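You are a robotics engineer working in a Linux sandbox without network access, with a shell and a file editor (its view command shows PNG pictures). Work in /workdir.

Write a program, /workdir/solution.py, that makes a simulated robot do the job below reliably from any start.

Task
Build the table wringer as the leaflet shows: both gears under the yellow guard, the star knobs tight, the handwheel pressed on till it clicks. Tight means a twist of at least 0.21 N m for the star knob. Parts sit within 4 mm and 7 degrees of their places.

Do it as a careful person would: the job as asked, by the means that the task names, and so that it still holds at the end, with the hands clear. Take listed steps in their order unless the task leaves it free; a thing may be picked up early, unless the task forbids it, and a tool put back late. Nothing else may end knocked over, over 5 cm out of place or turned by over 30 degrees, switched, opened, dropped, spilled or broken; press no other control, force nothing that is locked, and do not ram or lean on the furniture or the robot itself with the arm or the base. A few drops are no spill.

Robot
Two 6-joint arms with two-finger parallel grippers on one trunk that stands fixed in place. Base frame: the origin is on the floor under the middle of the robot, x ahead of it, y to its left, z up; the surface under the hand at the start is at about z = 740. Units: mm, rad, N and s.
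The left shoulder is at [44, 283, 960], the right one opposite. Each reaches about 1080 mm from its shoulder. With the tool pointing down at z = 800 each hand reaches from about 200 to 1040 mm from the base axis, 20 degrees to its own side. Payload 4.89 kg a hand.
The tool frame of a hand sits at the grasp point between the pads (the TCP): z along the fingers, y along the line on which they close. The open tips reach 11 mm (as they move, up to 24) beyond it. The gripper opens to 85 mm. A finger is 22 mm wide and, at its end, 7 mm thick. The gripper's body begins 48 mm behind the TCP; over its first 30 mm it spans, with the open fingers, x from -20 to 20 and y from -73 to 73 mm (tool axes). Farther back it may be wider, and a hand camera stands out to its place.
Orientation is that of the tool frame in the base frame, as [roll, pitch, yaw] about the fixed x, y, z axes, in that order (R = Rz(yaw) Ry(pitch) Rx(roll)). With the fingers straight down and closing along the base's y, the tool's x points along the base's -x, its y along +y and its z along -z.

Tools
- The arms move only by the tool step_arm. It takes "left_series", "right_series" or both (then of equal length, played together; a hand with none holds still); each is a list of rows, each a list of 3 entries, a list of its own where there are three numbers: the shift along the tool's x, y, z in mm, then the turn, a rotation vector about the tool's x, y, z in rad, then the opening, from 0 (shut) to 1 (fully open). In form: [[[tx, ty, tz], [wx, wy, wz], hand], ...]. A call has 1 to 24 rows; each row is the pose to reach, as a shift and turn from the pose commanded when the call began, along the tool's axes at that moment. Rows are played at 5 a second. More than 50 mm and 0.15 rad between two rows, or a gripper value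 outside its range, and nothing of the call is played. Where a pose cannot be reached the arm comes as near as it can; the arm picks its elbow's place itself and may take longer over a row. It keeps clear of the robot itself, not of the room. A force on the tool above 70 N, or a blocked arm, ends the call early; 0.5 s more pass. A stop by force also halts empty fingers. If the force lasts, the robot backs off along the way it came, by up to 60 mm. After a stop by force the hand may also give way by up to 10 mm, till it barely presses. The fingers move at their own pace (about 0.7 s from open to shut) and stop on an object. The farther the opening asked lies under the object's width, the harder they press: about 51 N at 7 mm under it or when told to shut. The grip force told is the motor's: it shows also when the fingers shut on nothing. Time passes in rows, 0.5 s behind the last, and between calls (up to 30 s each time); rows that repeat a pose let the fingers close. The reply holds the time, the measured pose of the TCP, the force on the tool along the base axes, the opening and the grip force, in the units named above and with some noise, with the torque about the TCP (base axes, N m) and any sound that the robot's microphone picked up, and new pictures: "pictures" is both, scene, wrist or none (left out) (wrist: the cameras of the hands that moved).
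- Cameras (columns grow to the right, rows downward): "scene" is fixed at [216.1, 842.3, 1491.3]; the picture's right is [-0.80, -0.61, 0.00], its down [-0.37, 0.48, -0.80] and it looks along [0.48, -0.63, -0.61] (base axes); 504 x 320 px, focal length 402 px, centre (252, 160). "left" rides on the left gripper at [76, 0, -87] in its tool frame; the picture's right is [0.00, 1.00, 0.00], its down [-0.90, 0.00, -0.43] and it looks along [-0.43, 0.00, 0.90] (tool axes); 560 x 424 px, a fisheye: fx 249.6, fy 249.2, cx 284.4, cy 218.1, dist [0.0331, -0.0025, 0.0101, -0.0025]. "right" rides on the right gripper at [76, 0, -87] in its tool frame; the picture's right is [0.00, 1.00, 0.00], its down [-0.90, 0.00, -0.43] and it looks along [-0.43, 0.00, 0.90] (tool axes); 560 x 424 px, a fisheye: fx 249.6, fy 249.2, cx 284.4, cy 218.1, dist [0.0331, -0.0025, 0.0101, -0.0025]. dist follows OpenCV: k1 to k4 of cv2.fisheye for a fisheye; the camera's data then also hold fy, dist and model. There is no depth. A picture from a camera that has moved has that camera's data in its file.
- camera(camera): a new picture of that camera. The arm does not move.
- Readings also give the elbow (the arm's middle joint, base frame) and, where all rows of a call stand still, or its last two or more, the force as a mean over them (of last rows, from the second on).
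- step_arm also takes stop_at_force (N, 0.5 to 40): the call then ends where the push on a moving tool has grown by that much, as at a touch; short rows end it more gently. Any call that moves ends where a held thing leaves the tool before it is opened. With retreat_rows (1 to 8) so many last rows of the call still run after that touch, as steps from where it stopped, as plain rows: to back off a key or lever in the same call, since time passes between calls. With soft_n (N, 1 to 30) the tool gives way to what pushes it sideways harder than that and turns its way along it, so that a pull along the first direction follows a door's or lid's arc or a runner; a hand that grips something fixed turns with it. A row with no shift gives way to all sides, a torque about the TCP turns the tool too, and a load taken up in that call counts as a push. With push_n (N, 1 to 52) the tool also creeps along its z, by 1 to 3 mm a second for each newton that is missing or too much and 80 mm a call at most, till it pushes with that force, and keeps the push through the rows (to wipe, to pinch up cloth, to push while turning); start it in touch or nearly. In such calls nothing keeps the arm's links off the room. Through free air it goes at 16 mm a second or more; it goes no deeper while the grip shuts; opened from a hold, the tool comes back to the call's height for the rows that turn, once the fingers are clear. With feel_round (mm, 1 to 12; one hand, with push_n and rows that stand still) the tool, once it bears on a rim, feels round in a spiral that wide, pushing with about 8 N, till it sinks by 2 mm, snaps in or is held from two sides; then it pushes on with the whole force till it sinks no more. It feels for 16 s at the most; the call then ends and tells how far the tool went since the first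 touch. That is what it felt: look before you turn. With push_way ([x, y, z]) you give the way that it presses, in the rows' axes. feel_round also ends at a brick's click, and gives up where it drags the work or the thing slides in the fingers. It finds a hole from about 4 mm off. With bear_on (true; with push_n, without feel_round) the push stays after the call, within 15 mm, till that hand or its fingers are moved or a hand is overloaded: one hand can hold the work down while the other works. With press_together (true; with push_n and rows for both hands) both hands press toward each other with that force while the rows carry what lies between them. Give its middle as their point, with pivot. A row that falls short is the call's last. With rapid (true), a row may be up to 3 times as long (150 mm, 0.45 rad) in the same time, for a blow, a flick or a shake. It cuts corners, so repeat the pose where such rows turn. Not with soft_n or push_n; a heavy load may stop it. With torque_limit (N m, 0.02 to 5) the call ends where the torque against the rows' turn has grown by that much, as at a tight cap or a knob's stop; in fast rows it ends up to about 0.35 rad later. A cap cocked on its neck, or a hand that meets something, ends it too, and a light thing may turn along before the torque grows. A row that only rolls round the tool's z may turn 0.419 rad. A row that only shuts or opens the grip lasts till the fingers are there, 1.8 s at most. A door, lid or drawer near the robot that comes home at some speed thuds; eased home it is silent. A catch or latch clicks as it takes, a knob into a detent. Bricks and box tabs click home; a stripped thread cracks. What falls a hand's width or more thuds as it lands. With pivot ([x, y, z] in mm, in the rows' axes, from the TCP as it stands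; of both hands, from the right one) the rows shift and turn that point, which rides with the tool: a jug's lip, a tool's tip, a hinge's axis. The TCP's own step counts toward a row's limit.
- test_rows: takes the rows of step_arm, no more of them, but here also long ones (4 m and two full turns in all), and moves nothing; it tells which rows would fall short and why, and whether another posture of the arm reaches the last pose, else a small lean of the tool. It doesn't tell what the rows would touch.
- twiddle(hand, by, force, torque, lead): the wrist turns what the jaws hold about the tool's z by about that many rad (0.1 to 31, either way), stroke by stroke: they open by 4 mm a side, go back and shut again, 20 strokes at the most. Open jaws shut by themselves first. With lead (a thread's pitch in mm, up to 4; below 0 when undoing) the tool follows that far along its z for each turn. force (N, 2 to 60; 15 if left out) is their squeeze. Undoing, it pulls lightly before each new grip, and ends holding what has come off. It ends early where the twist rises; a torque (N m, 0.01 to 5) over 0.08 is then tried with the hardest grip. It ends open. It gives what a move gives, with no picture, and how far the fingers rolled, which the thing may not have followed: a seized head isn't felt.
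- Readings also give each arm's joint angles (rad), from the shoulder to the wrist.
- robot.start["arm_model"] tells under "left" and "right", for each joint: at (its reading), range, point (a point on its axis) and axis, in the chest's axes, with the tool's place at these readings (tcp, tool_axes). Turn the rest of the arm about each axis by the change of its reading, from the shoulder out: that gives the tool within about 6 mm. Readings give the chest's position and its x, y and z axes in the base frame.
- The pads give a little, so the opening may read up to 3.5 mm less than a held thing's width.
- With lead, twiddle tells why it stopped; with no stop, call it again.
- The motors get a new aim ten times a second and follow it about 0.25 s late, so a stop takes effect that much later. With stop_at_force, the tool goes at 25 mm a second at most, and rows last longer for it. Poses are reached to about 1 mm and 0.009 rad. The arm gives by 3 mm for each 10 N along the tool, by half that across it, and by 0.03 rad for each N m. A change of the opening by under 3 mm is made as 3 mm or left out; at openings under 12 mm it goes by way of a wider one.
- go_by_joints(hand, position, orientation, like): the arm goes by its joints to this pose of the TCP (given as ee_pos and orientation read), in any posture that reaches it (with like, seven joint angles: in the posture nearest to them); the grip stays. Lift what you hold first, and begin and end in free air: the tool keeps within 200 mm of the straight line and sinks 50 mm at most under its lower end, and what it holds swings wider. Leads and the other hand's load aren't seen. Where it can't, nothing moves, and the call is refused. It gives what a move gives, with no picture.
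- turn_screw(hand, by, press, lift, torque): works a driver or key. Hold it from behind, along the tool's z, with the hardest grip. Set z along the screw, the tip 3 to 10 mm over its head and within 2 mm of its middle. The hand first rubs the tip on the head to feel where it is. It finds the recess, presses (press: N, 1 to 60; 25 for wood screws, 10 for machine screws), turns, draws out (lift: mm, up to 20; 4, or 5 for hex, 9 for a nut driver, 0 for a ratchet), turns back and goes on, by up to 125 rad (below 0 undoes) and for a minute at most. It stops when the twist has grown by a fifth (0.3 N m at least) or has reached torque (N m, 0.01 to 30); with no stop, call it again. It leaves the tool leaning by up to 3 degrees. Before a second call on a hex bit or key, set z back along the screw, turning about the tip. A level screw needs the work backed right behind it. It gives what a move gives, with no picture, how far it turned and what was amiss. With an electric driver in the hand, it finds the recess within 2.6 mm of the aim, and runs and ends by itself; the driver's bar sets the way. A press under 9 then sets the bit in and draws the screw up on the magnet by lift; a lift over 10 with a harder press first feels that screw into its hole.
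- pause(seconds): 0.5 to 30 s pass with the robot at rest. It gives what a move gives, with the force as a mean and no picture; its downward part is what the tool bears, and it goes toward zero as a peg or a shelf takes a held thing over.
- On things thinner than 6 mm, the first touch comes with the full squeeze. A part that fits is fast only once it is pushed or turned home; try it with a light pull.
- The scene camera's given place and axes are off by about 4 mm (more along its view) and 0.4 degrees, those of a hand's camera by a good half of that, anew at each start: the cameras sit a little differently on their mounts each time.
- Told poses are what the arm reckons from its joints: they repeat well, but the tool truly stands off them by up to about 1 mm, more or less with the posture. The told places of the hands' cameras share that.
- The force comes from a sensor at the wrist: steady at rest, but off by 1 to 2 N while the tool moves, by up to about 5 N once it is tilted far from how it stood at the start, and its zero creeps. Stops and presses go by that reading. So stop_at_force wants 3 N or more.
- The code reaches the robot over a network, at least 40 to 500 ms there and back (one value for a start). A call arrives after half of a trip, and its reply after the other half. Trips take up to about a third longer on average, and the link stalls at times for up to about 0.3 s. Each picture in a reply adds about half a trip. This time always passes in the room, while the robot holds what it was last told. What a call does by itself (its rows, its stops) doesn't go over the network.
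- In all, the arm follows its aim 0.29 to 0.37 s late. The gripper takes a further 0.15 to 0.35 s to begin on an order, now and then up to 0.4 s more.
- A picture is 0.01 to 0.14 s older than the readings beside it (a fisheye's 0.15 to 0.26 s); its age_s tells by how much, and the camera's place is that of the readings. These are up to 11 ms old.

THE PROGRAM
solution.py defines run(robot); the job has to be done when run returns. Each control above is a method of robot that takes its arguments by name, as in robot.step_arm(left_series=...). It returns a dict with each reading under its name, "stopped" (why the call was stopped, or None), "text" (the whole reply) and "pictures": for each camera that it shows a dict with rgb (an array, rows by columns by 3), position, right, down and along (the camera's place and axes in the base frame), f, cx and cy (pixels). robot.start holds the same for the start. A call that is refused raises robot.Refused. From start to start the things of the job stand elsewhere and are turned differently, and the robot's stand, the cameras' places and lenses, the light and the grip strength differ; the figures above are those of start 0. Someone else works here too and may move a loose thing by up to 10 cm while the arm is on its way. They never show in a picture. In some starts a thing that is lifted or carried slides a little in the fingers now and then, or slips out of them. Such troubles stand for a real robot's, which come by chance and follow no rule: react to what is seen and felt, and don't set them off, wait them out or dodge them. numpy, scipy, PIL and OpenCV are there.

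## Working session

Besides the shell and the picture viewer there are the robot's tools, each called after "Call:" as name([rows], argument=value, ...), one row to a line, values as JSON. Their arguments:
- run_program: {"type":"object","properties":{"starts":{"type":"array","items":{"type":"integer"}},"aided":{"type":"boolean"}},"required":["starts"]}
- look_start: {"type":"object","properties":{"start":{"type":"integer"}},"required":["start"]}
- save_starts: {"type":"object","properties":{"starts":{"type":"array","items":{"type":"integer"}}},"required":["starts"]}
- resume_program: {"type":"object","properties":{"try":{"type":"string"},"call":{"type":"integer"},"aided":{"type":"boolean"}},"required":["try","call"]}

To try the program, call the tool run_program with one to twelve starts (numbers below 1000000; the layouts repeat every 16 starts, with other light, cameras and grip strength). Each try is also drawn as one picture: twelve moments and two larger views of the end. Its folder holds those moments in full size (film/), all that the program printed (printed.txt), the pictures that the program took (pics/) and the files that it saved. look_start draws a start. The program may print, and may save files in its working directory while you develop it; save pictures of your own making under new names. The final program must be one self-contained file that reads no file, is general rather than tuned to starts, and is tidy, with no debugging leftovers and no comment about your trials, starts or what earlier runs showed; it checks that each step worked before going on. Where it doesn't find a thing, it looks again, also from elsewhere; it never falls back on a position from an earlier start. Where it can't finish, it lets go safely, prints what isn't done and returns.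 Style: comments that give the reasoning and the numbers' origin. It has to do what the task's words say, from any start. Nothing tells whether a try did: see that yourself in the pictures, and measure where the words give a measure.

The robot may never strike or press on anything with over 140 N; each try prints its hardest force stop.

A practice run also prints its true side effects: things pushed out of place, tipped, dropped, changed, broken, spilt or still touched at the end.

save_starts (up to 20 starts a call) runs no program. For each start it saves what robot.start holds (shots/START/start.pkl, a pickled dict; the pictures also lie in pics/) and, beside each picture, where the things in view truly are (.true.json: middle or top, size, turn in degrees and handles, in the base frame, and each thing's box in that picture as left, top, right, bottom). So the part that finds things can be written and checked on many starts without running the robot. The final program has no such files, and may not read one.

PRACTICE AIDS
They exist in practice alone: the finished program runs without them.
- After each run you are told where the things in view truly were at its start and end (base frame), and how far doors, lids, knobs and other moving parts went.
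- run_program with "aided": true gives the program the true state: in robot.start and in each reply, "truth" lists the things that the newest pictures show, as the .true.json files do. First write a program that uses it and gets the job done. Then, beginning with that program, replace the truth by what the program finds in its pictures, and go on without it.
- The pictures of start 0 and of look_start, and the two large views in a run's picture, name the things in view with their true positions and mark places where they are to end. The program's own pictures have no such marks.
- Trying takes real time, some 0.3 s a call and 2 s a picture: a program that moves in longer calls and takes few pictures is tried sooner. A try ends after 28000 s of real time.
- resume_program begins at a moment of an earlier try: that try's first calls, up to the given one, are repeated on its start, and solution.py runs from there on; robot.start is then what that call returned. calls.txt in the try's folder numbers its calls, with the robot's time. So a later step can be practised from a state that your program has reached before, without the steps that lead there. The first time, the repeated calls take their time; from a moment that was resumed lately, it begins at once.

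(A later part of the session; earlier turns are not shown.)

```bash
cd /workdir/dev/src; cat 70_room.py
```

```text
# ---------------------------------------------------------------- paths and grips

TIGHT = 5.0  # least gap at a grip: the models and the arm are each good to 1 or 2 mm
LIFT = 40.0  # takes a part out of its stand and over its low neighbours

# Taking a part somewhere: `tool` is the tool's pose in the part's frame, `goal` the part's new pose.
# From a goal in the air, the other arm makes the `onward` Move.  Without a `grip`, the part is pushed.
Move = collections.namedtuple("Move", "cost part arm grip tool goal onward", defaults=(None, None))


def way_through(*offsets):
    """The shifts, some 20 mm apart, along straight lines from a place through offsets from it."""
    corners = [np.eye(4)] + [shift(offset) for offset in offsets]
    return np.vstack([corners[:1]] + [between(a, b) for a, b in zip(corners, corners[1:])])


UP = way_through(LIFT * Z)


class Room:
    """The two arms and what stands on the table; plans moves that touch nothing."""

    def __init__(self, robot):
        self.robot = robot
        self.arms = self.left, self.right = Arm(robot, "left"), Arm(robot, "right")
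        self.things = []
        self.tried = collections.Counter()  # a price on the grips of a step's earlier tries
        self.area = None  # least and greatest x and y at which things were found on the table

    def other(self, arm):
        return self.right if arm is self.left else self.left

    def gaps(self, arm, joints, opening, ignore=(), loaded=False, alone=False):
        """For rows of joint angles, the least gap between the arm and the rest."""
        balls = arm.balls(joints, opening, loaded)
        gaps = balls[..., 2] - balls[..., 3] - TABLE + 2
        for thing in self.things:
            if thing is not arm.load and thing not in ignore:
                gaps = np.minimum(gaps, thing.gaps(balls))
        gaps += 3 * (balls[..., 3] < 6.5)  # the pads' place is known best, and they have to come near
        if not alone:
            other = self.other(arm)
            theirs = other.balls(other.joints(other.pose[None], checked=False), other.opening)[0]
            return np.minimum(gaps.min(1), apart(balls, theirs[theirs[:, 3] > 7]) - 15)
        return gaps.min(1)

    def route(self, arm, goal):
        """Tool poses along a free way to the goal, or None.

        The joints move evenly, so the wrist never winds up.  Where something is in the way,
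        the hand first backs off along its fingers or straight up, or the arm lifts from the
        shoulder, which raises the hand without turning it.
        """
        tools = np.array([arm.pose, goal])
        ends = np.array([arm.joints(arm.pose, checked=False), arm.joints(goal)])
        opening = max(arm.opening, arm.asked)
        if np.isnan(ends).any():
            return None
        end_gaps = self.gaps(arm, ends, opening, loaded=True)
        lever = np.array([900, 900, 650, 350, 300, 120])  # mm of travel for a radian of each joint

        def through(corners):
            return np.vstack([np.linspace(a, b, int(norm((b - a) * lever) / 15) + 2)
                              for a, b in zip(corners, corners[1:])])

        def free(corners, share):
            joints = through(corners)
            away = norm(arm.skeleton(joints)[0][:, None, :3, 3] - tools[:, :3, 3])
            # Near its ends the way may be as narrow as they are.
            need = np.minimum(ROOMY, (end_gaps - 2 + 0.25 * np.maximum(0, away - 70)).min(1))
            return np.all(self.gaps(arm, joints, opening, loaded=True) >= np.minimum(need, share * need))

        @functools.cache
        def outlet(end, share, back, up, lift):
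            backed = arm.joints(shift(up * Z) @ tools[end] @ shift(-back * Z)) if back or up else ends[end]
            corners = [ends[end], backed, backed - lift / 900 * np.array([0, 1, 0, 1, 0, 0])]
            return corners if not np.isnan(backed).any() and free(corners, share) else None

        detours = [(back, up, lift) for back, up in ((0, 0), (60, 0), (0, 70), (120, 0), (0, 140))
                   for lift in (0, 45, 90, 150, 230, 340)]
        for share in 1, 0.4:  # a narrower way is better than none
            for first, last in sorted(itertools.product(detours, repeat=2), key=np.sum):
                out, home = outlet(0, share, *first), outlet(1, share, *last)
                if out and home and free([out[-1], home[-1]], share):
                    poses = arm.skeleton(through(out + home[::-1]))[0]
                    return thinned(np.vstack([poses[:-1], [goal]]), 35 if arm.load else 45)
        return None

    def travel(self, arm, goal):
        way = self.route(arm, goal)
        if way is None:
            raise Trouble(f"no free way for the {arm.side} arm")
        if not arm.play(way):
            raise Trouble(f"the {arm.side} arm was stopped on its way: {arm.stopped}")

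    def both(self, ways, opening, **options):
        for arm in self.arms:
            arm.asked = opening
        return play_together(self.arms, ways, **options)

    def park(self, arm):
        """High up at its own side an arm is out of the other's way."""
        goal = shift(520, -arm.sense * 500, TABLE + 300) @ DOWN
        if norm(arm.pose[:3, 3] - goal[:3, 3]) > 30:
            self.travel(arm, goal)

    def crowding(self, arm, tool, grip, way, ignore):
        """Cost of gripping or letting go at a pose: loaded along a way from it, empty behind it."""
        loaded, empty = arm.joints(way @ tool), arm.joints(np.linspace(tool, arm.behind(tool), 5))
        if not np.all(np.vstack([loaded, empty])[:, 2] > 0.2):  # a nearly straight elbow, or NaN
            return np.inf
        return nearness(np.r_[self.gaps(arm, loaded, grip.width, ignore, alone=True),
                              self.gaps(arm, empty, grip.opening, ignore, alone=True)])

    def access(self, arm, part, grip, poses, prices, way, limit=np.inf):
        """Of several poses of a part, the one that suits a grip best: its cost and the pose.

        `way` holds the motions, in the room, that the part makes from there: one row for
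        all poses, or one for each.
        """
        tools = poses @ grip.pose
        ways = np.broadcast_to(way.reshape(len(way), -1, 4, 4), (len(way), len(poses), 4, 4))
        costs = effort(arm, ways @ tools) + prices
        best = np.inf, None
        for i in np.argsort(costs)[:30]:  # gaps take long to work out, so the likeliest first
            if costs[i] >= min(best[0], limit):
                break
            cost = costs[i] + self.crowding(arm, tools[i], grip, ways[:, i], [part])
            if cost < best[0]:
                best = cost, poses[i]
        return best

    def lift(self, part):
        """How far a part is raised before it is carried off: till nothing stands close beside it."""
        for height in LIFT * np.arange(1, 6):
            balls = part.balls + [0, 0, height, 0]
            if all(thing is part or thing.gaps(balls).min() > 0 for thing in self.things):
                break
        return height

    def choose(self, parts, goals, prices, way, fitting=True):
        """The best Move that takes one of the parts to one of the goals in one grip, or None."""
        best, ups = None, [way_through(self.lift(part) * Z) for part in parts]
        holds = [grip for grip in parts[0].kind.holds if grip.fits or not fitting]
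        for grip, arm, (part, up) in itertools.product(holds, self.arms, zip(parts, ups)):
            cost = grip.cost + self.tried[arm, grip]
            limit = (best.cost if best else np.inf) - cost
            if limit <= 0 or (grip.skew and part.pose[2, 2] < 0.99):
                continue
            held = part.pose @ turn(grip.skew * Z)
            taking, start = self.access(arm, part, grip, held @ part.kind.copies, 0, up, limit)
            if taking < limit:
                leaving, goal = self.access(arm, part, grip, goals, prices, way, limit - taking)
                if taking + leaving < limit:
                    best = Move(cost + taking + leaving, part, arm, grip,
                                inv(part.pose) @ start @ grip.pose, goal @ inv(start) @ held)
        return best

    def free_spots(self, part, lie, keep_out=()):
        """Poses on the table where a part has room round it, and a price for how little."""
        # The table is known to be there, and clear, only among the things found on it.
        (near, right), (far, left) = self.area
        spots = np.array([on_table(x, y, yaw) for x in np.arange(near + 15, far, 30)
                          for y in np.arange(right + 15, left, 30) for yaw in np.arange(24) * 15 * DEG])
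        foot = carry_balls(lie, part.shape.balls)
        balls = carry_balls(spots, foot[foot[:, 2] < 20] + [0, 0, 0, 5])
        gaps = ROOMY * np.all((balls[..., :2] > self.area[0]) & (balls[..., :2] < self.area[1]), (1, 2))
        for thing in [*self.things, *keep_out]:
            if thing is not part:
                gaps[gaps > 0] = np.minimum(gaps[gaps > 0], thing.gaps(balls[gaps > 0]).min(1))
        prices = 2 * (1 - gaps / ROOMY) + norm(spots[:, :3, 3] - part.pose[:3, 3]) / 500
        return spots[gaps > 0] @ lie, prices[gaps > 0]

    def stopover(self, part, lie, goals, prices, way, fitting=True):
        """A Move to a lie on the table from which some arm can take the part to a goal, or None."""
        spots, spot_prices = self.free_spots(part, lie)
        onward = np.full(len(spots), np.inf)
        for grip, arm in itertools.product(part.kind.holds, self.arms):
            if ((grip.fits or not fitting) and grip.cost < onward.min(initial=np.inf) + 2
                    and lie[2, :3] @ grip.pose[:3, 2] < -0.45):  # the hand comes from above
                leaving, _ = self.access(arm, part, grip, goals, prices, way)
                onward = np.minimum(onward, grip.cost + leaving + effort(arm, spots[None] @ grip.pose))
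        for _ in range(8):  # so far only the reach was weighed, not the room for the next grip
            move = self.choose([part], spots, onward + spot_prices, UP, fitting=False)
            if not move:
                break
            now, part.pose = part.pose, move.goal
            suits, part.pose = self.choose([part], goals, prices, way, fitting), now
            if suits:
                return move
            onward[norm(spots[:, :3, 3] - move.goal[:3, 3]) < 35] = np.inf
        return None

    def meeting(self, part, goals, prices, way):
        """A Move into the air, where the other hand takes a part over for a goal; or None."""
        kind, up, givers, takers = part.kind, way_through(self.lift(part) * Z), [], []
        for grip, arm in itertools.product(kind.holds, self.arms):
            price = grip.cost + self.tried[arm, grip]
            cost, start = self.access(arm, part, grip, part.pose @ kind.copies, price, up)
            if cost < np.inf:
                givers.append(Move(cost, part, arm, grip, inv(part.pose) @ start @ grip.pose))
            cost, goal = self.access(arm, part, grip, goals, prices + price, way) if grip.fits else (np.inf, None)
            if cost < np.inf:
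                takers += [Move(cost, part, arm, grip, copy @ grip.pose, goal @ inv(copy))
                           for copy in kind.copies[::1 + len(kind.copies) // 10]]
        places = np.array([shift(x, y, TABLE + height) for x in (730, 830) for y in (-300, 0, 300)
                           for height in (150, 220, 290)])
        turns = np.array([turn(vector) for vector in Rotation.random(300, 0).as_rotvec()])
        spots = (places[:, None] @ turns @ shift(-kind.shape.middle)).reshape(-1, 4, 4)
        balls = carry_balls(spots, kind.shape.balls)
        spots = spots[np.min([thing.gaps(balls).min(1) for thing in self.things if thing is not part], 0) > ROOMY]
        back, found = np.array([shift(-far * Z) for far in (0, 35, 70)]), []  # both hands pass these

        def hand(move):
            return carry_balls(move.tool @ back, hand_balls(round(move.grip.opening)))

        for giver, taker in sorted(itertools.product(givers, takers), key=lambda pair: pair[0].cost + pair[1].cost):
            pair = giver, taker
            if giver.arm is taker.arm or min(apart(hand(a), hand(b)[0]).min() for a, b in (pair, pair[::-1])) < 10:
                continue
            costs = (sum(effort(move.arm, spots @ move.tool @ back[:, None]) + move.cost for move in pair)
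                     + (spots[:, 2, 3] - TABLE) / 100)
            for i in np.argsort(costs)[:np.isfinite(costs).sum()][:15]:
                joints = [move.arm.joints(spots[i] @ move.tool @ back) for move in pair]
                ours, theirs = (move.arm.balls(rows, move.grip.opening) for move, rows in zip(pair, joints))
                if (apart(ours[:1], theirs[0][theirs[0][:, 3] > 30]) > ROOMY
                        and apart(theirs, ours[0][ours[0][:, 3] > 30]).min() > ROOMY
                        and all(self.gaps(move.arm, rows, move.grip.opening, [part], alone=True).min() > ROOMY
                                for move, rows in zip(pair, joints))):
                    found.append(giver._replace(cost=costs[i], goal=spots[i], onward=taker))
                    break
            if len(found) == 25:
                break
        return min(found, key=lambda move: move.cost, default=None)

    def move_aside(self, part, keep_out):
        """A Move that takes a part to any spot clear of some things, or None."""
        for lie in part.kind.stands:
            if lie[2, 2] > part.pose[2, 2] - 0.5:  # no farther from upright than it is
                move = self.choose([part], *self.free_spots(part, lie, keep_out), UP, fitting=False)
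                if move:
                    return move
        return None

    def openness(self, part, pose):
        """The share of its grips from above for which there is room and reach, with a part at a pose."""
        holds, free = [grip for grip in part.kind.holds if not grip.skew], []
        for arm, width in itertools.product(self.arms, {grip.width for grip in holds}):
            tools = np.vstack([pose @ part.kind.copies @ grip.pose for grip in holds if grip.width == width])
            tools = tools[tools[:, 2, 2] < -0.45]
            tools = tools[::1 + len(tools) // 100]
            reached = arm.strain(tools) < np.inf
            gaps = self.gaps(arm, arm.joints(tools[reached]), width + PLAY, [part], alone=True)
            free += [*(gaps > TIGHT), *reached[~reached]]
        return np.mean(free)

    def push_out(self, part):
        """A Move in which shut fingertips push a part to where a hand gets at it better; or None."""
        near = [thing for thing in self.things if thing is not part and thing.gaps(part.balls).min() < 200]
        points, least = carry(part.pose, part.shape.points), min(0, clearance(part.shape, part.pose, near)) - 1
        goals = []
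        for way in plane_axes(np.arange(16) * np.pi / 8)[0]:
            for far in range(15, 200, 15):
                goal, middle = shift(far * way) @ part.pose, part.middle + far * way
                if (clearance(part.shape, goal, near) < least
                        or np.any((middle[:2] < self.area[0]) | (middle[:2] > self.area[1]))):
                    break
                if far % 45 == 15:  # if no place is any good yet, it goes toward the open and toward the robot
                    room = min([100] + [thing.gaps(np.array([[*middle, 0]]))[0] for thing in near])
                    cost = (middle[0] - 2 * room - far / 2) / 3000 - self.openness(part, goal) * (1 - far / 400)
                    goals.append((cost, way, far))
        hands = np.array([turn(lean * DEG * axis) @ turn(roll * DEG * Z) @ DOWN @ shift(-Z * (tip_reach(0) - 6))
                          for lean in (0, 20, 40) for axis in plane_axes(np.arange(8 if lean else 1) * np.pi / 4)[0]
                          for roll in range(0, 360, 30)])
        balls = carry_balls(hands, hand_balls(0))
        hands[:, 2, 3] += points[:, 2].min() + 4 - (balls[..., 2] - balls[..., 3]).min(1)  # just off the ground
        for cost, way, far in sorted(goals, key=lambda goal: goal[0]):
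            ahead, aside = ((points - part.middle) @ np.c_[way, np.cross(Z, way)]).T
            start = (part.middle + (ahead[np.abs(aside) < 15].min() - 18) * way) * [1, 1, 0]
            tools = np.vstack([shift(start + np.cross(Z, way) * off) @ hands for off in (0, -7, 7)])
            prices = np.repeat([0, 1, 1], len(hands)) + np.where(
                part.gaps(carry_balls(tools, hand_balls(0))).min(1) > 2, 0, np.inf)
            for arm in self.arms:
                _, tool = self.access(arm, part, Grip(np.eye(4)), tools, prices, way_through((far + 6) * way))
                if tool is not None:
                    return Move(cost, part, arm, None, inv(part.pose) @ tool, shift(far * way) @ part.pose)
        return None


def effort(arm, tools):
    """How hard it is for an arm to pass through tool poses (first index); upright is easiest."""
    strain = arm.strain(tools)
    return (strain.mean(0) + strain.max(0)) / 2 + (1 + tools[0, ..., 2, 2]) / 2


def apart(balls, others):
    """The least gap between some balls, or each row of balls, and other balls."""
    return np.min([(norm(balls[..., :3] - ball[:3]) - balls[..., 3] - ball[3]).min(-1) for ball in others], 0)


def nearness(gaps):
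    """The cost of coming so near to things."""
    return np.inf if gaps.min() < TIGHT else 4 * max(0, 1 - gaps.min() / 15) ** 2


def thinned(poses, step):
    """As few of the poses as keep the rows within step_arm's limits (50 mm, 0.15 rad)."""
    kept, last = [], poses[0]
    for pose, following in zip(poses, poses[1:]):
        way = twist(inv(last) @ following)
        if norm(way[:3]) > step or norm(way[3:]) > 0.135:
            kept += list(between(last, pose, step, 0.135))
            last = pose
    return np.array(kept + list(between(last, poses[-1], step, 0.135)))
```

```bash
cd /workdir/dev/src; cat 75_bench.py 80_handling.py
```

```text
# ---------------------------------------------------------------- knowing what stands where

# Share of a part's edges that the pictures show.  On the right part it is 0.5 to 0.95,
# on clutter up to 0.45, on the bare table under 0.15.
SURE, LIKELY, PRESENT, ABSENT = 0.55, 0.45, 0.3, 0.18
# Places (x, y to the arm's own side) from which the cameras see the whole table: first and second try.
LOOKOUTS = ([(830, 480), (790, 170)], [(640, 560), (660, 300), (850, 320), (680, 40)])
# Large parts of a telling colour first: what they take up is left out when the others are sought.
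SEARCH_ORDER = (BLUE, CREAM, BOARD, WHEEL, BAR, GUARD, SPRING, BRONZE, BLACK, KNOB, PAN)


class Bench(Room):
    """Looks for the parts and keeps their poses up to date."""

    def __init__(self, robot):
        super().__init__(robot)
        self.frame = self.rest = None  # the wringer's frame and the rollers' rest

    def loose(self, kind=None):
        return [thing for thing in self.things if isinstance(thing, Part) and thing.seat is None
                and thing is not self.frame and kind in (None, thing.kind)]

    def besides(self, part):
        return [thing for thing in self.things if thing is not part]

    def place_frame(self, pose):
        self.frame.pose = pose
        for thing in self.things:
            if isinstance(thing, Part) and thing.seat is not None:
                thing.pose = pose @ thing.seat

    def views_from(self, arm, poses):
        """Pictures from those of the tool poses that the empty hand can get to."""
        self.park(self.other(arm))
        arm.asked = FULL_OPENING  # open fingers leave the middle of the picture free
        views = []
        for pose in poses:
            if arm.strain(pose) < np.inf and self.route(arm, pose) is not None:
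                self.travel(arm, pose)
                views.append(arm.look())
        return views

    def overview(self, places):
        return [view for arm in self.arms for view in self.views_from(
            arm, [shift(x, -arm.sense * y, TABLE + 290) @ DOWN for x, y in places])]

    def look_closer(self, point, count=2, line=0 * X):
        """Pictures of a point from nearby and from different sides; if may be, along a line."""
        sight = unit([-0.26, 0, 0.97])  # in the tool frame: near the picture's middle, clear of the fingers
        options = []
        for arm, far, lean, side in itertools.product(
                self.arms, (200, 250, 300, 360), (-15, 0, 20, 40), (-90, -60, -30, 0, 30, 60, 90)):
            pose = (shift(point) @ turn(side * DEG * Z) @ turn(-lean * DEG * Y) @ DOWN
                    @ shift(-CAMERA_AT - far * sight))
            eye, cost = carry(pose, CAMERA_AT), arm.strain(pose) + far / 100 + abs(side) / 200
            # Parts not yet found may stand anywhere; but for the frame none is over 100 mm high.
            if (cost < np.inf and pose[2, 3] > TABLE + 135
                    and self.gaps(arm, arm.joints(pose)[None], FULL_OPENING, alone=True)[0] > ROOMY):
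                hidden = any(thing.shape.hides(carry(inv(thing.pose), point[None]),
                                               carry(inv(thing.pose), eye))[0] for thing in self.things)
                options.append((cost + 3 * hidden - 5 * abs(unit(eye - point) @ line), arm, pose, eye))
        views = []
        for _, arm, pose, eye in sorted(options, key=lambda option: option[0]):
            if len(views) < count and all(unit(eye - point) @ unit(view.eye - point) < np.cos(32 * DEG)
                                          for view in views):
                views += self.views_from(arm, [pose])
        return views

    def find(self, kind, views):
        """The pose of one more part of a kind.  Further pictures that it takes are added to `views`."""
        inspected, lookouts = [], [LOOKOUTS[1]]
        for _ in range(8):
            fits = [best_fit(kind, guesses, views, self.things)
                    for guesses in patches(kind, views, self.things)]
            doubtful = []
            for pose, found in sorted(fits, key=lambda result: -result[1]):
                middle = carry(pose, kind.shape.middle)
                seen_close = any(norm(middle - point) < 40 for point in inspected)
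                if found >= (LIKELY if seen_close and not doubtful else SURE):
                    return self.facing(pose) if kind is GUARD else pose
                if found >= PRESENT and not seen_close:
                    doubtful.append(middle)
            if doubtful:
                inspected.append(doubtful[0])
                views += self.look_closer(doubtful[0])
            elif lookouts:
                views += self.overview(lookouts.pop())
            else:
                break
        raise Trouble(f"no {kind.name} was found")

    def facing(self, pose):
        """The guard's pose or that turned half round: the grey table shows through its open side."""
        foot, vote = pose[:3, 3], 0
        for view in self.look_closer(foot + 15 * Z, line=pose[:3, 0]):
            saturation = sample(view.tones, view.pixels(foot[None]))[0, 1]  # 0.9 on a wall, 0.3 inside
            vote += unit(view.eye - foot) @ pose[:3, 0] * (0.65 - saturation)
        return pose if vote >= 0 else pose @ turn(np.pi * Z)

    def calibrate(self, arm):
        """Finds how the camera sits on the hand, from pictures of the frame with the hand turned."""
        side, (x, y, _) = -arm.sense, self.frame.middle
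        place = shift(min(x - 50, 810), y + side * 140, TABLE + 225)
        views = self.views_from(arm, [
            place @ turn(-lean * DEG * Y) @ turn(-side * tilt * DEG * X) @ DOWN @ turn(side * roll * DEG * Z)
            for lean, tilt, roll in [(15, 0, -150), (15, 0, -70), (15, 0, 0), (15, 0, 80), (35, 0, 0), (10, 30, 60)]])
        pose, found = fit(FRAME.shape, self.frame.pose, views, FLAT, (8, 6, 4, 3))
        if len(views) >= 3:
            pose, found = fit(FRAME.shape, pose, views, FLAT, (6, 4, 3, 2, 2, 1.5, 1.5), mount=True)
        if found < PRESENT:
            arm.mount = np.eye(4)
            raise Trouble("the frame is not where it was seen")
        self.frame.pose = pose
        return views

    def survey(self):
        """Finds the frame, all parts and, under them, their stands."""
        self.things = []
        views = self.overview(LOOKOUTS[0])
        self.frame = Part(FRAME, self.find(FRAME, views))
        self.things.append(self.frame)
        for arm in self.right, self.left:
            views += self.calibrate(arm)
        for kind in SEARCH_ORDER:
            for _ in range(kind.count):
                self.things.append(Part(kind, self.find(kind, views)))
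            if kind is CREAM:
                self.rest = stand(ROLLER_REST, self.things[-2:])
                self.things.append(self.rest)
            elif kind in (BOARD, WHEEL):
                self.things.append(stand(BOARD_REST if kind is BOARD else WHEEL_REST, self.loose(kind)))
        places = np.vstack([thing.balls[:, :2] for thing in self.things])
        self.area = places.min(0), np.minimum(places.max(0), [1060, np.inf])  # the leaflet stands behind

    def seek(self, part, views):
        """Finds a part again that fell or was moved: it may lie anyhow and on anything."""
        kind, known = part.kind, [thing for thing in self.things if not thing.hints]
        hinted = [carry(hint, kind.shape.middle) for hint in part.hints]
        inspected, best = [], (None, 0)

        def sightings(count):
            if kind is PAN:  # it has no colour of its own, but neither does it roll away
                return hinted + [poses[0][:3, 3] for poses in patches(kind, views, known)]
            return [lump.mean(0) for lump in lumps(kind, views, known, hinted)[:count]]

        def places():
            for hint, place in zip(part.hints, hinted):
                if best_fit(kind, [hint], views, known)[1] >= SURE:
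                    yield place
            yield from sightings(2) + hinted
            views.extend(self.overview(LOOKOUTS[1]))
            yield from sightings(6)

        for place in places():
            if any(norm(place - point) < 40 for point in inspected):
                continue
            inspected.append(place)
            close = self.look_closer(place, 3)
            views += close
            near = [thing for thing in known if norm(thing.middle - place) < 400]
            guesses = [hint for hint, point in zip(part.hints, hinted) if norm(point - place) < 60]
            guesses += first_guesses(kind, place, close, near) if close else []
            if guesses and len(close) > 1:
                best = max(best, free_fit(kind, guesses, close, near), key=lambda result: result[1])
            if best[1] >= SURE:
                break
        if best[1] < LIKELY:
            raise Trouble(f"the {kind.name} was not found again")
        part.pose, part.hints = best[0], []

    def recheck(self):
        """Looks over the table again, and seeks whatever may no longer be where it was."""
        views = self.overview(LOOKOUTS[0])
        pose, found = best_fit(FRAME, [self.frame.pose], views, self.besides(self.frame))
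        if found < PRESENT:
            self.things.remove(self.frame)
            try:
                pose = self.find(FRAME, views)
            finally:
                self.things.append(self.frame)
        self.place_frame(pose)
        lost = [part for part in self.loose() if part.hints]
        for part in self.loose():
            if not part.hints and best_fit(part.kind, [part.pose], views, self.besides(part))[1] < LIKELY:
                part.hints = [part.pose]
                lost.insert(0, part)  # it is probably only hidden, and could be taken for another
        for part in lost:
            try:
                self.seek(part, views)
            except Trouble as trouble:  # the next steps may not need it yet
                print("Trouble:", trouble)

    def sight_frame(self, views):
        """Measures the frame anew.  Seen from where the hand works, the arm's own errors drop out."""
        last = on_table(*self.frame.pose[:2, 3], yaw_of(self.frame.pose))

        def measure(offset):
            return fit(FRAME.shape, last @ shift(offset), views, [2, 2, 0.3, 0.001, 0.001, 0.01],
                       (6, 5, 3, 2, 1.5), self.besides(self.frame))

        pose, found = measure(0 * X)
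        if found < SURE:  # it may have been pushed farther than the fit looks
            pose, found = max([(pose, found)] + [measure(far * way) for far in (-16, -7, 7, 16) for way in (X, Y)],
                              key=lambda result: result[1])
        if found < PRESENT:
            raise Trouble("the frame is not where it was")
        self.place_frame(pose)

    def sight_load(self, arm, view):
        """Measures how the part sits between the pads; it may have slid down them.

        One camera cannot tell distance well, so other ways of moving are all but ruled out.
        """
        part, closing = arm.load, arm.pose[:3, 1]
        pads, level = shift(carry(arm.pose, 12 * Z)), unit(np.cross(closing, Z + 1e-3))
        pads[:3, :3] = np.c_[level, closing, np.cross(level, closing)]
        merit, swing = judge(part.kind, [view], self.besides(part)), min(0.04, 4 / part.shape.size.max())
        still = fit(part.shape, part.pose, [view], [1, 0.3, 1, 0.003, 0.02, 0.005], (5, 3, 2, 1.5), axes=pads)
        slid = max((fit(part.shape, pads @ shift(z * Z) @ turn(i * swing * Y) @ inv(pads) @ part.pose, [view],
                        [1, 0.3, 2, 0.003, swing / 2, 0.005], (5, 3, 2, 1.5), axes=pads)
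                    for z in (-12, -8, -4, 0, 4) for i in (-1, 0, 1)), key=merit)
        part.pose, found = slid if merit(slid) > merit(still) + 0.15 else still
        arm.in_hand = inv(arm.pose) @ part.pose
        if found < ABSENT:
            raise Trouble(f"the {part.kind.name} does not sit in the hand as it should")


def stand(shape, parts):
    """The stand on which parts were laid out: midway under them, and turned like them."""
    x, y, _ = np.mean([part.pose[:3, 3] for part in parts], 0)
    return Thing(shape, on_table(x, y, yaw_of(parts[0].pose)))


# ---------------------------------------------------------------- taking and leaving parts

class Hands(Bench):
    """Takes parts up and puts them down."""

    def take(self, move):
        """Grips a part and lifts it."""
        arm, part = move.arm, move.part
        part.hints = [part.pose]  # till it is safely put down again
        self.park(self.other(arm))
        self.grasp(move, [arm], [3, 3, 0.3, 0.001, 0.001, 0.05])
        part.taken_from = part.pose
        if not arm.line(shift(self.lift(part) * Z) @ arm.pose):
            raise Trouble(f"the {part.kind.name} did not come up with the hand")

    def hand_over(self, move):
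        """Passes a part from hand to hand, which can also turn it over."""
        self.take(move)
        self.travel(move.arm, move.goal @ inv(move.arm.in_hand))
        self.grasp(move.onward, self.arms, [2, 2, 2, 0.03, 0.03, 0.03])
        self.let_go(move.arm)
        self.park(move.arm)

    def grasp(self, move, looking, doubt):
        """Grips a part after a last look at it."""
        arm, part, grip = move.arm, move.part, move.grip
        self.tried[arm, grip] += 0.5
        arm.asked = min(FULL_OPENING, grip.opening)
        self.travel(arm, arm.behind(part.pose @ move.tool))
        pose, found = fit(part.shape, part.pose, [arm.look() for arm in looking], doubt,
                          (8, 6, 4, 3, 2, 1.5), self.besides(part))
        if found < PRESENT or norm(pose[:3, 3] - part.pose[:3, 3]) > 8:
            raise Trouble(f"the {part.kind.name} is not where it was")
        part.pose, tool = pose, pose @ move.tool
        arm.line(tool @ shift(-25 * Z))
        arm.line(tool, stop_at_force=10)
        if norm(arm.pose[:3, 3] - tool[:3, 3]) > 4:
            arm.line(arm.behind(tool))
            raise Trouble(f"the fingers met something at the {part.kind.name}")
        arm.grip(grip.width - 8)  # that far under the width they press with their whole force
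        if not arm.holds() or abs(arm.opening - grip.width) > 5:
            arm.grip(grip.opening)
            arm.line(arm.behind(tool))
            raise Trouble(f"the fingers missed the {part.kind.name}")
        # The pads centre and align the part; only the tool's error along them stays.
        error = twist(inv(tool) @ arm.pose) * [1, 0, 1, 0, 1, 0]
        arm.load, arm.in_hand = part, inv(tool @ untwist(error)) @ pose @ turn(grip.skew * Z)

    def let_go(self, arm):
        arm.load = None
        arm.grip(arm.opening + PLAY + 1)
        arm.line(arm.behind(arm.pose))

    def set_down(self, arm, goal):
        """Puts what an arm holds on the table or on a stand."""
        part = arm.load
        self.travel(arm, shift(LIFT * Z) @ goal @ inv(arm.in_hand))
        self.sight_load(arm, arm.look())
        self.lower(arm, goal)
        if abs(part.pose[2, 3] - goal[2, 3]) > 6:
            arm.line(shift(LIFT * Z) @ arm.pose)
            raise Trouble(f"the {part.kind.name} met something as it was put down")
        self.let_go(arm)
        part.pose, part.hints = shift(*(part.pose - goal)[:2, 3], 0) @ goal, []

    def shuffle(self, move):
        """Moves a part on the table.  One that was turned over may have toppled, so it is looked at."""
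        turned_over = move.part.pose[2, :3] @ move.goal[2, :3] < 0.98
        self.take(move)
        self.set_down(move.arm, move.goal)
        if turned_over:
            move.part.hints = [move.part.pose]
            self.seek(move.part, [])

    def push(self, move):
        """Pushes a part along with shut fingertips, and looks where it has ended up."""
        arm, part, tool = move.arm, move.part, move.part.pose @ move.tool
        way = (move.goal - part.pose)[:3, 3]
        part.hints = [move.goal, part.pose]
        self.park(self.other(arm))
        arm.asked = 0
        self.travel(arm, arm.behind(tool))
        if arm.line(tool, stop_at_force=10):
            arm.line(shift(way + 6 * unit(way)) @ tool, stop_at_force=15)
            arm.line(shift(-6 * unit(way)) @ arm.pose)
        arm.line(arm.behind(arm.pose))
        part.pose = move.goal
        self.seek(part, [])

    def lower(self, arm, goal):
        tool = goal @ inv(arm.in_hand)
        arm.line(shift(12 * Z) @ tool)
        arm.line(shift(-4 * Z) @ tool, 5, stop_at_force=5)

    def preparations(self, parts, goals, prices, way):
        """Moves (or None) after which some grip may take a part to a goal; the most direct first."""
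        stands = parts[0].kind.stands
        if stands:
            yield min(filter(None, (self.stopover(part, stands[0], goals, prices, way) for part in parts)),
                      key=lambda move: move.cost, default=None)
        for part in parts:
            if part.shape.size.max() > 80:  # large enough for two hands
                yield self.meeting(part, goals, prices, way)
            if stands and part.pose[2, :3] @ stands[0][2, :3] < 0.95:  # a grip turns it by a quarter at most
                spots, spot_prices = self.free_spots(part, stands[0])
                for lie in stands[1:]:
                    yield self.stopover(part, lie, spots[::7], spot_prices[::7], UP, fitting=False)
        for part in parts:
            for thing in sorted(self.loose(), key=lambda thing: thing.gaps(part.balls).min()):
                if thing.gaps(part.balls).min() < 40 and not thing.kind.rest:  # the part itself comes first
                    yield self.move_aside(thing, [other.widened(60) for other in self.besides(thing)
                                                  if other.gaps(thing.balls).min() < 40])
            yield self.push_out(part)

    def fetch(self, kind, goals, prices, way):
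        """Takes a loose part in a grip that suits one of the goals, by way of the table if need be."""
        parts = [part for part in self.loose(kind) if not part.hints] or self.loose(kind)
        for _ in range(5):
            move = self.choose(parts, goals, prices, way)
            if move:
                self.take(move)
                return move
            move = next(filter(None, self.preparations(parts, goals, prices, way)), None)
            if not move:
                break
            if move.onward:
                self.hand_over(move)
                return move.onward
            (self.shuffle if move.grip else self.push)(move)
        for part in parts:  # perhaps it does not lie as it seemed to
            part.hints = [part.pose]
        raise Trouble(f"no grip brings a {kind.name} to its place")

    def put_away(self, arm):
        """Sets down a held part: where it was taken from or laid out, else where there is room."""
        part = arm.load
        spots, prices = self.free_spots(part, part.kind.lies[0])
        _, goal = self.access(arm, part, Grip(inv(arm.in_hand), arm.opening),
                              np.vstack([[part.taken_from, part.laid_out], spots]), np.r_[0, 1, 2 + prices], UP)
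        over = None if goal is None else shift(LIFT * Z) @ goal @ inv(arm.in_hand)
        if over is not None and self.route(arm, over) is not None:
            self.travel(arm, over)
            self.lower(arm, goal)
        else:  # down onto whatever is under it
            arm.line(shift((TABLE - 4 - part.shape.underside(part.pose)) * Z) @ arm.pose, 10, stop_at_force=5)

    def free_hands(self):
        """Puts away whatever is still held, and gets both arms out of the way."""
        for arm in sorted(self.arms, key=lambda arm: arm.load is None):
            part = arm.load
            if part and arm.holds():
                self.put_away(arm)
                part.hints.insert(0, part.pose)
            elif part:  # it fell from about here
                part.hints.insert(0, shift((TABLE - part.shape.underside(part.pose)) * Z) @ part.pose)
            if part:
                self.let_go(arm)
                part.pose = part.hints[0]
            self.park(arm)
```

```bash
cd /workdir/dev/src; sed -n 1,330p 85_build.py
```

```text
# ---------------------------------------------------------------- the job

# A part that is lowered into the frame: its seat there, from how high over that it comes, from
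# how far in front it comes to that height, and how far it may slide down its slot by itself.
Step = collections.namedtuple("Step", "kind seat rise door drops", defaults=(0, (0,)))
STEPS = ([Step(BRONZE, shift(s * POST_X, 0, SILL), 148, drops=(0, 3, 20, 35, 50, 66)) for s in BOTH]
         + [Step(PAN, shift(0, 0, BASE_TOP), 90, 120),  # in over the legs, between the posts
            Step(CREAM, shift(0, 0, 65), 135), Step(BLUE, shift(0, 0, 101), 100)]
         + [Step(BLACK, shift(s * POST_X, 0, 109), 75, drops=(0, 3, 5)) for s in BOTH]
         + [Step(SPRING, shift(s * POST_X, 0, 129), 55) for s in BOTH]
         + [Step(GUARD, shift(-141, 0, 38), 105),
            Step(BAR, shift(0, 0, POST_TOP), 40, 70)])  # from in front, since it hides the studs
KNOB_STEPS = [Step(KNOB, shift(s * POST_X, -s * STUD_Y, 162), 30) for s in BOTH]
PAN_PLAY = 13.0  # from an end of the seated pan to the post
WHEEL_SEAT = shift(149.5, 0, 65)  # against its catch; the click takes it 1.5 mm farther
WHEEL_SEATS = np.array([WHEEL_SEAT @ turn(angle * DEG * X) for angle in range(0, 360, 10)])

STROKE = 120 * DEG  # of the hand round a stud
PITCH, THREAD = 1.0, 5.5  # the knob goes down 1 mm a turn, and so far in all
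TWIST = 0.36  # N m; 0.21 is asked for, and the wrist's reading is good to about 0.05
OVER_KNOBS, OVER_PINS = 205.0, 110.0  # heights at which the far and the near board are carried


def pinches(end, far):
    """Poses, in a board's frame, of a hand whose shut fingertips press on one end; and prices.

    A hand that grips a board has no room beside the rollers.  Leaning outward, these pass the
    posts.  They reach farther leaning back toward the robot, and farther still swung round
    toward it, but then only the near corner of the tips touches.
    """
    poses, prices = [], []
    turns = [(0, 0), (7, 0), (12, 0), (17, 0)] + [(0, 10), (7, 10), (0, 20), (7, 20)] * far
    for out, (back, swing) in itertools.product(np.array([62, 56, 50, 42, 35]) * DEG, np.array(turns) * DEG):
        along = np.array([-end * np.sin(out), 0, -np.cos(out)])
        pose = shift(-along * tip_reach(0) - 7 * np.array([-end * np.cos(out), 0, np.sin(out)]))
        pose[:3, :3] = np.c_[-Y, np.cross(along, -Y), along]
        lean = about(-11 * Y * (swing > 0), turn(-end * swing * Z) @ turn(back * X))
        poses.append(shift(end * 96.5, 8 if far else -8, 4.5) @ lean @ pose)
        prices.append(abs(out - 50 * DEG) + 2 * back + swing + 0.5 * (swing > 0))
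    return np.array(poses), np.array(prices)


def poke(point, end):
    """Poses of a hand whose shut fingertips press along the frame's x on a point at one end."""
    tip = shift(-10, 0, -tip_reach(0))  # leaning, it is their upper edge that touches
    return np.array([shift(point) @ turn((1 - end) * np.pi / 2 * Z) @ turn(roll * DEG * X)
                     @ turn((180 + 58) * DEG * Y) @ tip for roll in (0, -20, 20, -40, 40)])


def square(frame):
    """A frame's pose, or that turned half round: with +x to the robot's right and +y away from it."""
    return frame if frame[1, 0] < 0 else frame @ turn(np.pi * Z)


class Builder(Hands):
    """The steps of the leaflet."""

    # ---- the frame

    def awkwardness(self, frames):
        """For poses of the frame, how hard the steps at the edge of the arms' reach would be."""
        bare, total = Thing(FRAME.shape, np.eye(4)), 0
        needs = [(step.kind, step.seat @ step.kind.copies, step.rise)
                 for step in STEPS + KNOB_STEPS if step.kind in (PAN, BLUE, GUARD, BAR, KNOB)]
        for kind, seats, rise in needs + [(WHEEL, WHEEL_SEATS, 0)]:
            lying, least = np.vstack([part.pose @ kind.copies for part in self.loose(kind)]), 9
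            for grip, arm in itertools.product(kind.holds, self.arms):
                tools = seats @ grip.pose
                tools = tools[bare.gaps(carry_balls(tools, hand_balls(round(grip.opening)))).min(1) > 1]
                if grip.fits and len(tools):
                    taking = min(3, effort(arm, lying[None] @ grip.pose).min())  # 3 for a stopover
                    leaving = effort(arm, frames[None, :, None] @ shift(rise * Z) @ tools).min(1)
                    least = np.minimum(least, grip.cost + taking + leaving)
            total = total + least
        seat = inv(self.frame.pose) @ square(self.frame.pose) @ shift(0, LEG_Y, LEG_TOP)
        way = seat @ way_through((OVER_KNOBS - LEG_TOP) * Z)
        built = [bare] + [Thing(step.kind.shape, step.seat) for step in STEPS + KNOB_STEPS]
        for arm in self.arms:  # the far board, with 10 mm to spare
            holds, prices = pinches(arm.sense, True)
            prices += [nearness(np.array([thing.gaps(carry_balls(way @ hold, hand_balls(0))) for thing in built]))
                       for hold in holds]
            tools = frames[None, :, None] @ way[-1] @ shift(10 * Y) @ holds
            total += (effort(arm, tools) + prices).min(1, initial=9)
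        return total

    def station(self, stuck):
        """Where the frame is best built up, and the loose parts, none of the stuck, in the way of that."""
        now = self.frame.pose
        straight = yaw_of(now) - yaw_of(square(now)) - np.pi / 2
        poses = np.array([now] + [on_table(x, y, yaw) for x in np.arange(760, 960, 10)
                                  for y in np.arange(-150, 200, 25) for yaw in (straight, yaw_of(now))])
        costs = self.awkwardness(poses) + norm(poses[:, :3, 3] - now[:3, 3]) / 300
        costs[1:] += 1  # for the trouble of moving it at all
        others, best = self.besides(self.frame), (np.inf, now, [])
        gaps_now = np.array([self.frame.gaps(thing.balls).min() for thing in others])
        movable = np.array([thing in self.loose() and not thing.kind.rest and thing not in stuck for thing in others])
        at_rollers = carry_balls(np.array([roller.pose @ CREAM.holds[0].pose for roller in self.loose(CREAM) + self.loose(BLUE)]),
                                 hand_balls(round(CREAM.holds[0].opening)))  # room for the hand that takes them
        for i in np.argsort(costs):
            if costs[i] >= best[0]:
                break
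            swept = [Thing(FRAME.shape, pose) for pose in between(now, poses[i], 30)]
            gaps = np.array([min(frame.gaps(thing.balls).min() for frame in swept) for thing in others])
            met = gaps < np.minimum(gaps_now - 1, np.where(movable, 15, 5))
            cost = costs[i] + met.sum() + min(3, nearness(swept[-1].gaps(at_rollers)))
            if np.all(movable[met]) and cost < best[0]:
                best = cost, poses[i] if i else now, list(itertools.compress(others, met))
        return best[1:]

    def post_grip(self, arm, frames):
        """The tool's best pose, in the frame, for holding the post on an arm's side while it moves."""
        upright, options = inv(self.frame.pose) @ square(self.frame.pose), []
        # By the near cheek of the post's slot; leaning so far, the palm stays in front of it.
        for grip in grips(X, (arm.sense * POST_X, -15, 110), POST_WIDTH, 0, (40, 50, 60)):
            tool = upright @ grip.pose
            tools = np.vstack([frames @ tool, frames[[0, -1]] @ tool @ shift(-60 * Z)])
            if effort(arm, tools) < np.inf:
                gaps = self.gaps(arm, arm.joints(tools), POST_WIDTH + 20, [self.frame], alone=True)
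                options.append((grip.cost + effort(arm, tools) + nearness(gaps), tool))
        cost, tool = min(options, key=lambda option: option[0], default=(np.inf, None))
        if cost == np.inf:
            raise Trouble("the hands cannot get at the frame's posts")
        return tool

    def make_way(self):
        """Chooses a place for the frame and moves the parts that lie in its way there."""
        stuck = []
        goal, in_the_way = self.station(stuck)
        while in_the_way:
            part = max(in_the_way, key=lambda part: norm(part.shape.size))  # room is scarce
            swept = [Thing(FRAME.shape, pose) for pose in between(self.frame.pose, goal, 30)]
            move = self.move_aside(part, swept)
            if move:
                self.shuffle(move)
                in_the_way.remove(part)
            else:
                stuck.append(part)
                goal, in_the_way = self.station(stuck)
        return goal

    def drag_frame(self, goal):
        """Slides the bare frame by its two posts."""
        frames = np.vstack([[self.frame.pose], between(self.frame.pose, goal, 30)])
        holds, wide = [self.post_grip(arm, frames) for arm in self.arms], POST_WIDTH + 20
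        for arm in self.arms:
            if norm(arm.pose[:3, 3] - self.frame.middle) > 250:
                self.park(arm)
        for arm, hold in zip(self.arms, holds):
            arm.asked = wide
            self.travel(arm, self.frame.pose @ hold @ shift(-60 * Z))
        self.sight_frame([arm.look() for arm in self.arms])
        start = on_table(*self.frame.pose[:2, 3], yaw_of(self.frame.pose))
        try:
            if not self.both([between(arm.pose, start @ hold, count=4) for arm, hold in zip(self.arms, holds)],
                             wide, stop_at_force=12):
                raise Trouble("the fingers met something at the frame's posts")
            self.both([[arm.pose] for arm in self.arms], 0)
            if not all(arm.holds() for arm in self.arms):
                raise Trouble("the fingers missed the frame's posts")
            lead = shift(4 * unit(goal[:3, 3] - start[:3, 3]))  # arms and pads give that much
            self.both([between(start, lead @ goal, 10, 0.03) @ hold for hold in holds], 0)
            reached = np.mean([arm.pose @ inv(hold) for arm, hold in zip(self.arms, holds)], 0)
            self.place_frame(on_table(*reached[:2, 3], yaw_of(reached)))
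        finally:
            self.both([[arm.pose] for arm in self.arms], wide)
            self.both([between(arm.pose, arm.pose @ shift(-60 * Z), count=3) for arm in self.arms], wide)
        self.sight_frame([arm.look() for arm in self.arms])

    def bring_frame(self):
        """Brings the frame to where all its seats are within reach."""
        goal = self.make_way()
        for leeway in 6, 6, 15:
            if norm(self.frame.pose[:2, 3] - goal[:2, 3]) < leeway:
                return
            self.drag_frame(goal)
        raise Trouble("the frame does not slide along")

    # ---- parts that go in from above

    def bring_over(self, arm, place, offset):
        """Carries a part to an offset from its place in the frame, and measures both there."""
        self.travel(arm, shift(offset) @ self.frame.pose @ place @ inv(arm.in_hand))
        view = arm.look()
        self.sight_load(arm, view)
        self.sight_frame([view])

    def thread_roller(self, arm, tool):
        """Gets a roller's collars between the posts; gives the tool's pose at the seat, corrected.

        They have less play than the arm has error.  One that lands on a post would tip the roller
        in the fingers, at 0.8 N m; so it goes only 5 mm too far, and the torque tells which end bears.
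        """
        along, across = self.frame.pose[:3, :2].T
        rise = TABLE + POST_TOP - (tool @ arm.in_hand)[2, 3]
        for _ in range(8):
            arm.line(shift((rise + 9) * Z) @ tool)
            zero = arm.moment
            arm.line(shift(rise * Z) @ tool, 5)
            torque = (arm.moment - zero) @ across
            if abs(torque) < 0.3:
                break
            tool = shift(0.7 * np.sign(torque) * along) @ tool
        return tool

    def slide_in(self, arm, place, offset, slack):
        """Moves a part from an offset straight to its place; says whether it got within the slack."""
        goal, way = self.frame.pose @ place, -offset / norm(offset)
        tool = goal @ inv(arm.in_hand)

        def to_go():
            return (goal[:3, 3] - arm.load.pose[:3, 3]) @ way

        arm.line(shift(offset) @ tool)
        arm.line(shift(offset + 6 * way) @ tool)  # after a short move the tool stands truest
        if arm.load.kind in (CREAM, BLUE):
            tool = self.thread_roller(arm, tool)
        arm.line(shift(1.5 * way) @ tool, 10, stop_at_force=10)
        for _ in range(4):  # it bears on a rim or rubs: feel for the way in, then go on straight
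            before = to_go()
            if before < slack:
                break
            arm.push(way, 10, 2, feel_round=4)
            if to_go() > before - 1.5:
                break
            if to_go() > slack:
                arm.line(shift((to_go() + 1.5) * way) @ arm.pose, 10, stop_at_force=10)
        if to_go() < slack and norm(np.cross(goal[:3, 3] - arm.load.pose[:3, 3], way)) < 5:
            return True
        arm.line(shift(-way * (norm(offset) - to_go())) @ arm.pose, 10)
        return False

    def gauge_pan(self, arm, place):
        """The pan's ends mirror too much to be seen well, so a touch on a post tells where they are."""
        over, along = self.frame.pose @ place, self.frame.pose[:3, 0]
        tool = over @ inv(arm.in_hand)
        arm.line(tool)
        arm.line(shift(5 * along) @ tool)
        if arm.line(shift(21 * along) @ tool, 0.8, stop_at_force=3):
            arm.line(tool)
            raise Trouble("the drip pan did not meet the post")
        error = PAN_PLAY - (arm.pose - tool)[:3, 3] @ along
        arm.in_hand = inv(tool) @ shift(error * along) @ over

    def enter(self, arm, place, offset, door=0 * Z, slack=2.5):
        """Brings a held part to its place in the frame, measuring anew whenever it does not go in."""
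        for _ in range(3):
            self.bring_over(arm, place, offset + door)
            if arm.load.kind is PAN:
                self.gauge_pan(arm, shift(offset) @ place)
            if self.slide_in(arm, place, offset, slack):
                return
            arm.line(shift(door) @ arm.pose)
        raise Trouble(f"the {arm.load.kind.name} does not go in")

    def sits(self, part, views):
        """Whether pictures show a part where it should be, rather than jammed higher up or gone."""
        fits = [fit(part.shape, shift(up * Z) @ part.pose, views, [1.5, 1.5, 2, 0.02, 0.02, 0.02],
                    (5, 3, 2, 1.5), self.besides(part)) for up in (0, 7, 14)]
        pose, found = fits[0]
        return (found > max(ABSENT, fits[1][1] - 0.1, fits[2][1] - 0.1)
                and norm(carry(pose, part.shape.middle) - part.middle) < 4)

    def check_seat(self, part, seat, views):
        """Sees that a part which was let go sits on its seat, and counts it as built in."""
        part.pose = self.frame.pose @ seat
        if not self.sits(part, views):
            views = self.look_closer(part.middle + part.shape.size * Z / 2)
            self.sight_frame(views)
            part.pose = self.frame.pose @ seat
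            if not self.sits(part, views):
                part.hints = [part.pose]
                raise Trouble(f"the {part.kind.name} does not sit on its seat")
        part.seat, part.hints = seat, []

    def fell_into_place(self, kind, seats):
        """Whether a part that slipped has landed on one of some seats; if so it counts as built in."""
        for part, seat in itertools.product(self.loose(kind), seats):
            off = twist(inv(self.frame.pose @ seat) @ part.pose)
            if norm(off[:3]) < 3 and norm(off[3:] * (1 - kind.spins)) < 5 * DEG:
                part.seat = seat
                return True
        return False

    def insert(self, step):
        if self.fell_into_place(step.kind, step.seat @ step.kind.copies):
            return
        drops = np.repeat(step.drops, len(step.kind.copies))
        goals = np.array([shift(drop * Z) @ self.frame.pose @ step.seat @ copy
                          for drop in step.drops for copy in step.kind.copies])
        door = -step.door * square(self.frame.pose)[:3, 1]
        ways = np.repeat(way_through(step.rise * Z, step.rise * Z + door)[:, None], len(goals), 1)
        ways[..., 2, 3] = np.maximum(0, ways[..., 2, 3] - drops)
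        move = self.fetch(step.kind, goals, drops / 40, ways)
        place = inv(self.frame.pose) @ move.goal
        drop = carry(place - step.seat, step.kind.shape.middle)[2]
        seat = shift(-drop * Z) @ place
        move.part.hints.append(self.frame.pose @ seat)
        self.enter(move.arm, place, (step.rise - drop) * Z, door)
        self.let_go(move.arm)
        self.check_seat(move.part, seat, [move.arm.look()])

    # ---- the star knobs

    def fit_knob(self, step):
        """Sets a knob on its stud and screws it down; a further try goes on with the screwing."""
        seat = self.frame.pose @ step.seat
        knob = next((thing for thing in self.things if getattr(thing, "kind", None) is KNOB
                     and thing.seat is not None and norm(thing.pose[:3, 3] - seat[:3, 3]) < 10), None)
        strokes = [about(seat[:3, 3], turn(-angle * Z)) for angle in np.linspace(0, STROKE, 5)]
        way = np.vstack([way_through(step.rise * Z), strokes])
        if knob:
            move = self.choose([knob], seat @ KNOB.copies, 0, way)
            if not move:
                raise Trouble("no hand gets at the star knob")
            arm, tool = move.arm, shift(3 * Z) @ move.goal @ move.tool
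            arm.asked = move.grip.opening
            self.travel(arm, arm.behind(tool))
            arm.line(tool, stop_at_force=10)
        else:
            move = self.fetch(KNOB, seat @ KNOB.copies, 0, way)
            arm, knob = move.arm, move.part
            place = inv(self.frame.pose) @ move.goal
            self.enter(arm, shift(THREAD * Z) @ place, (step.rise - THREAD) * Z)
            arm.push(-Z, 6)  # so that the thread takes
            arm.load, knob.seat, knob.hints = None, place, []
        try:
            self.tighten(arm, knob.pose[:3, 3])
        finally:
```

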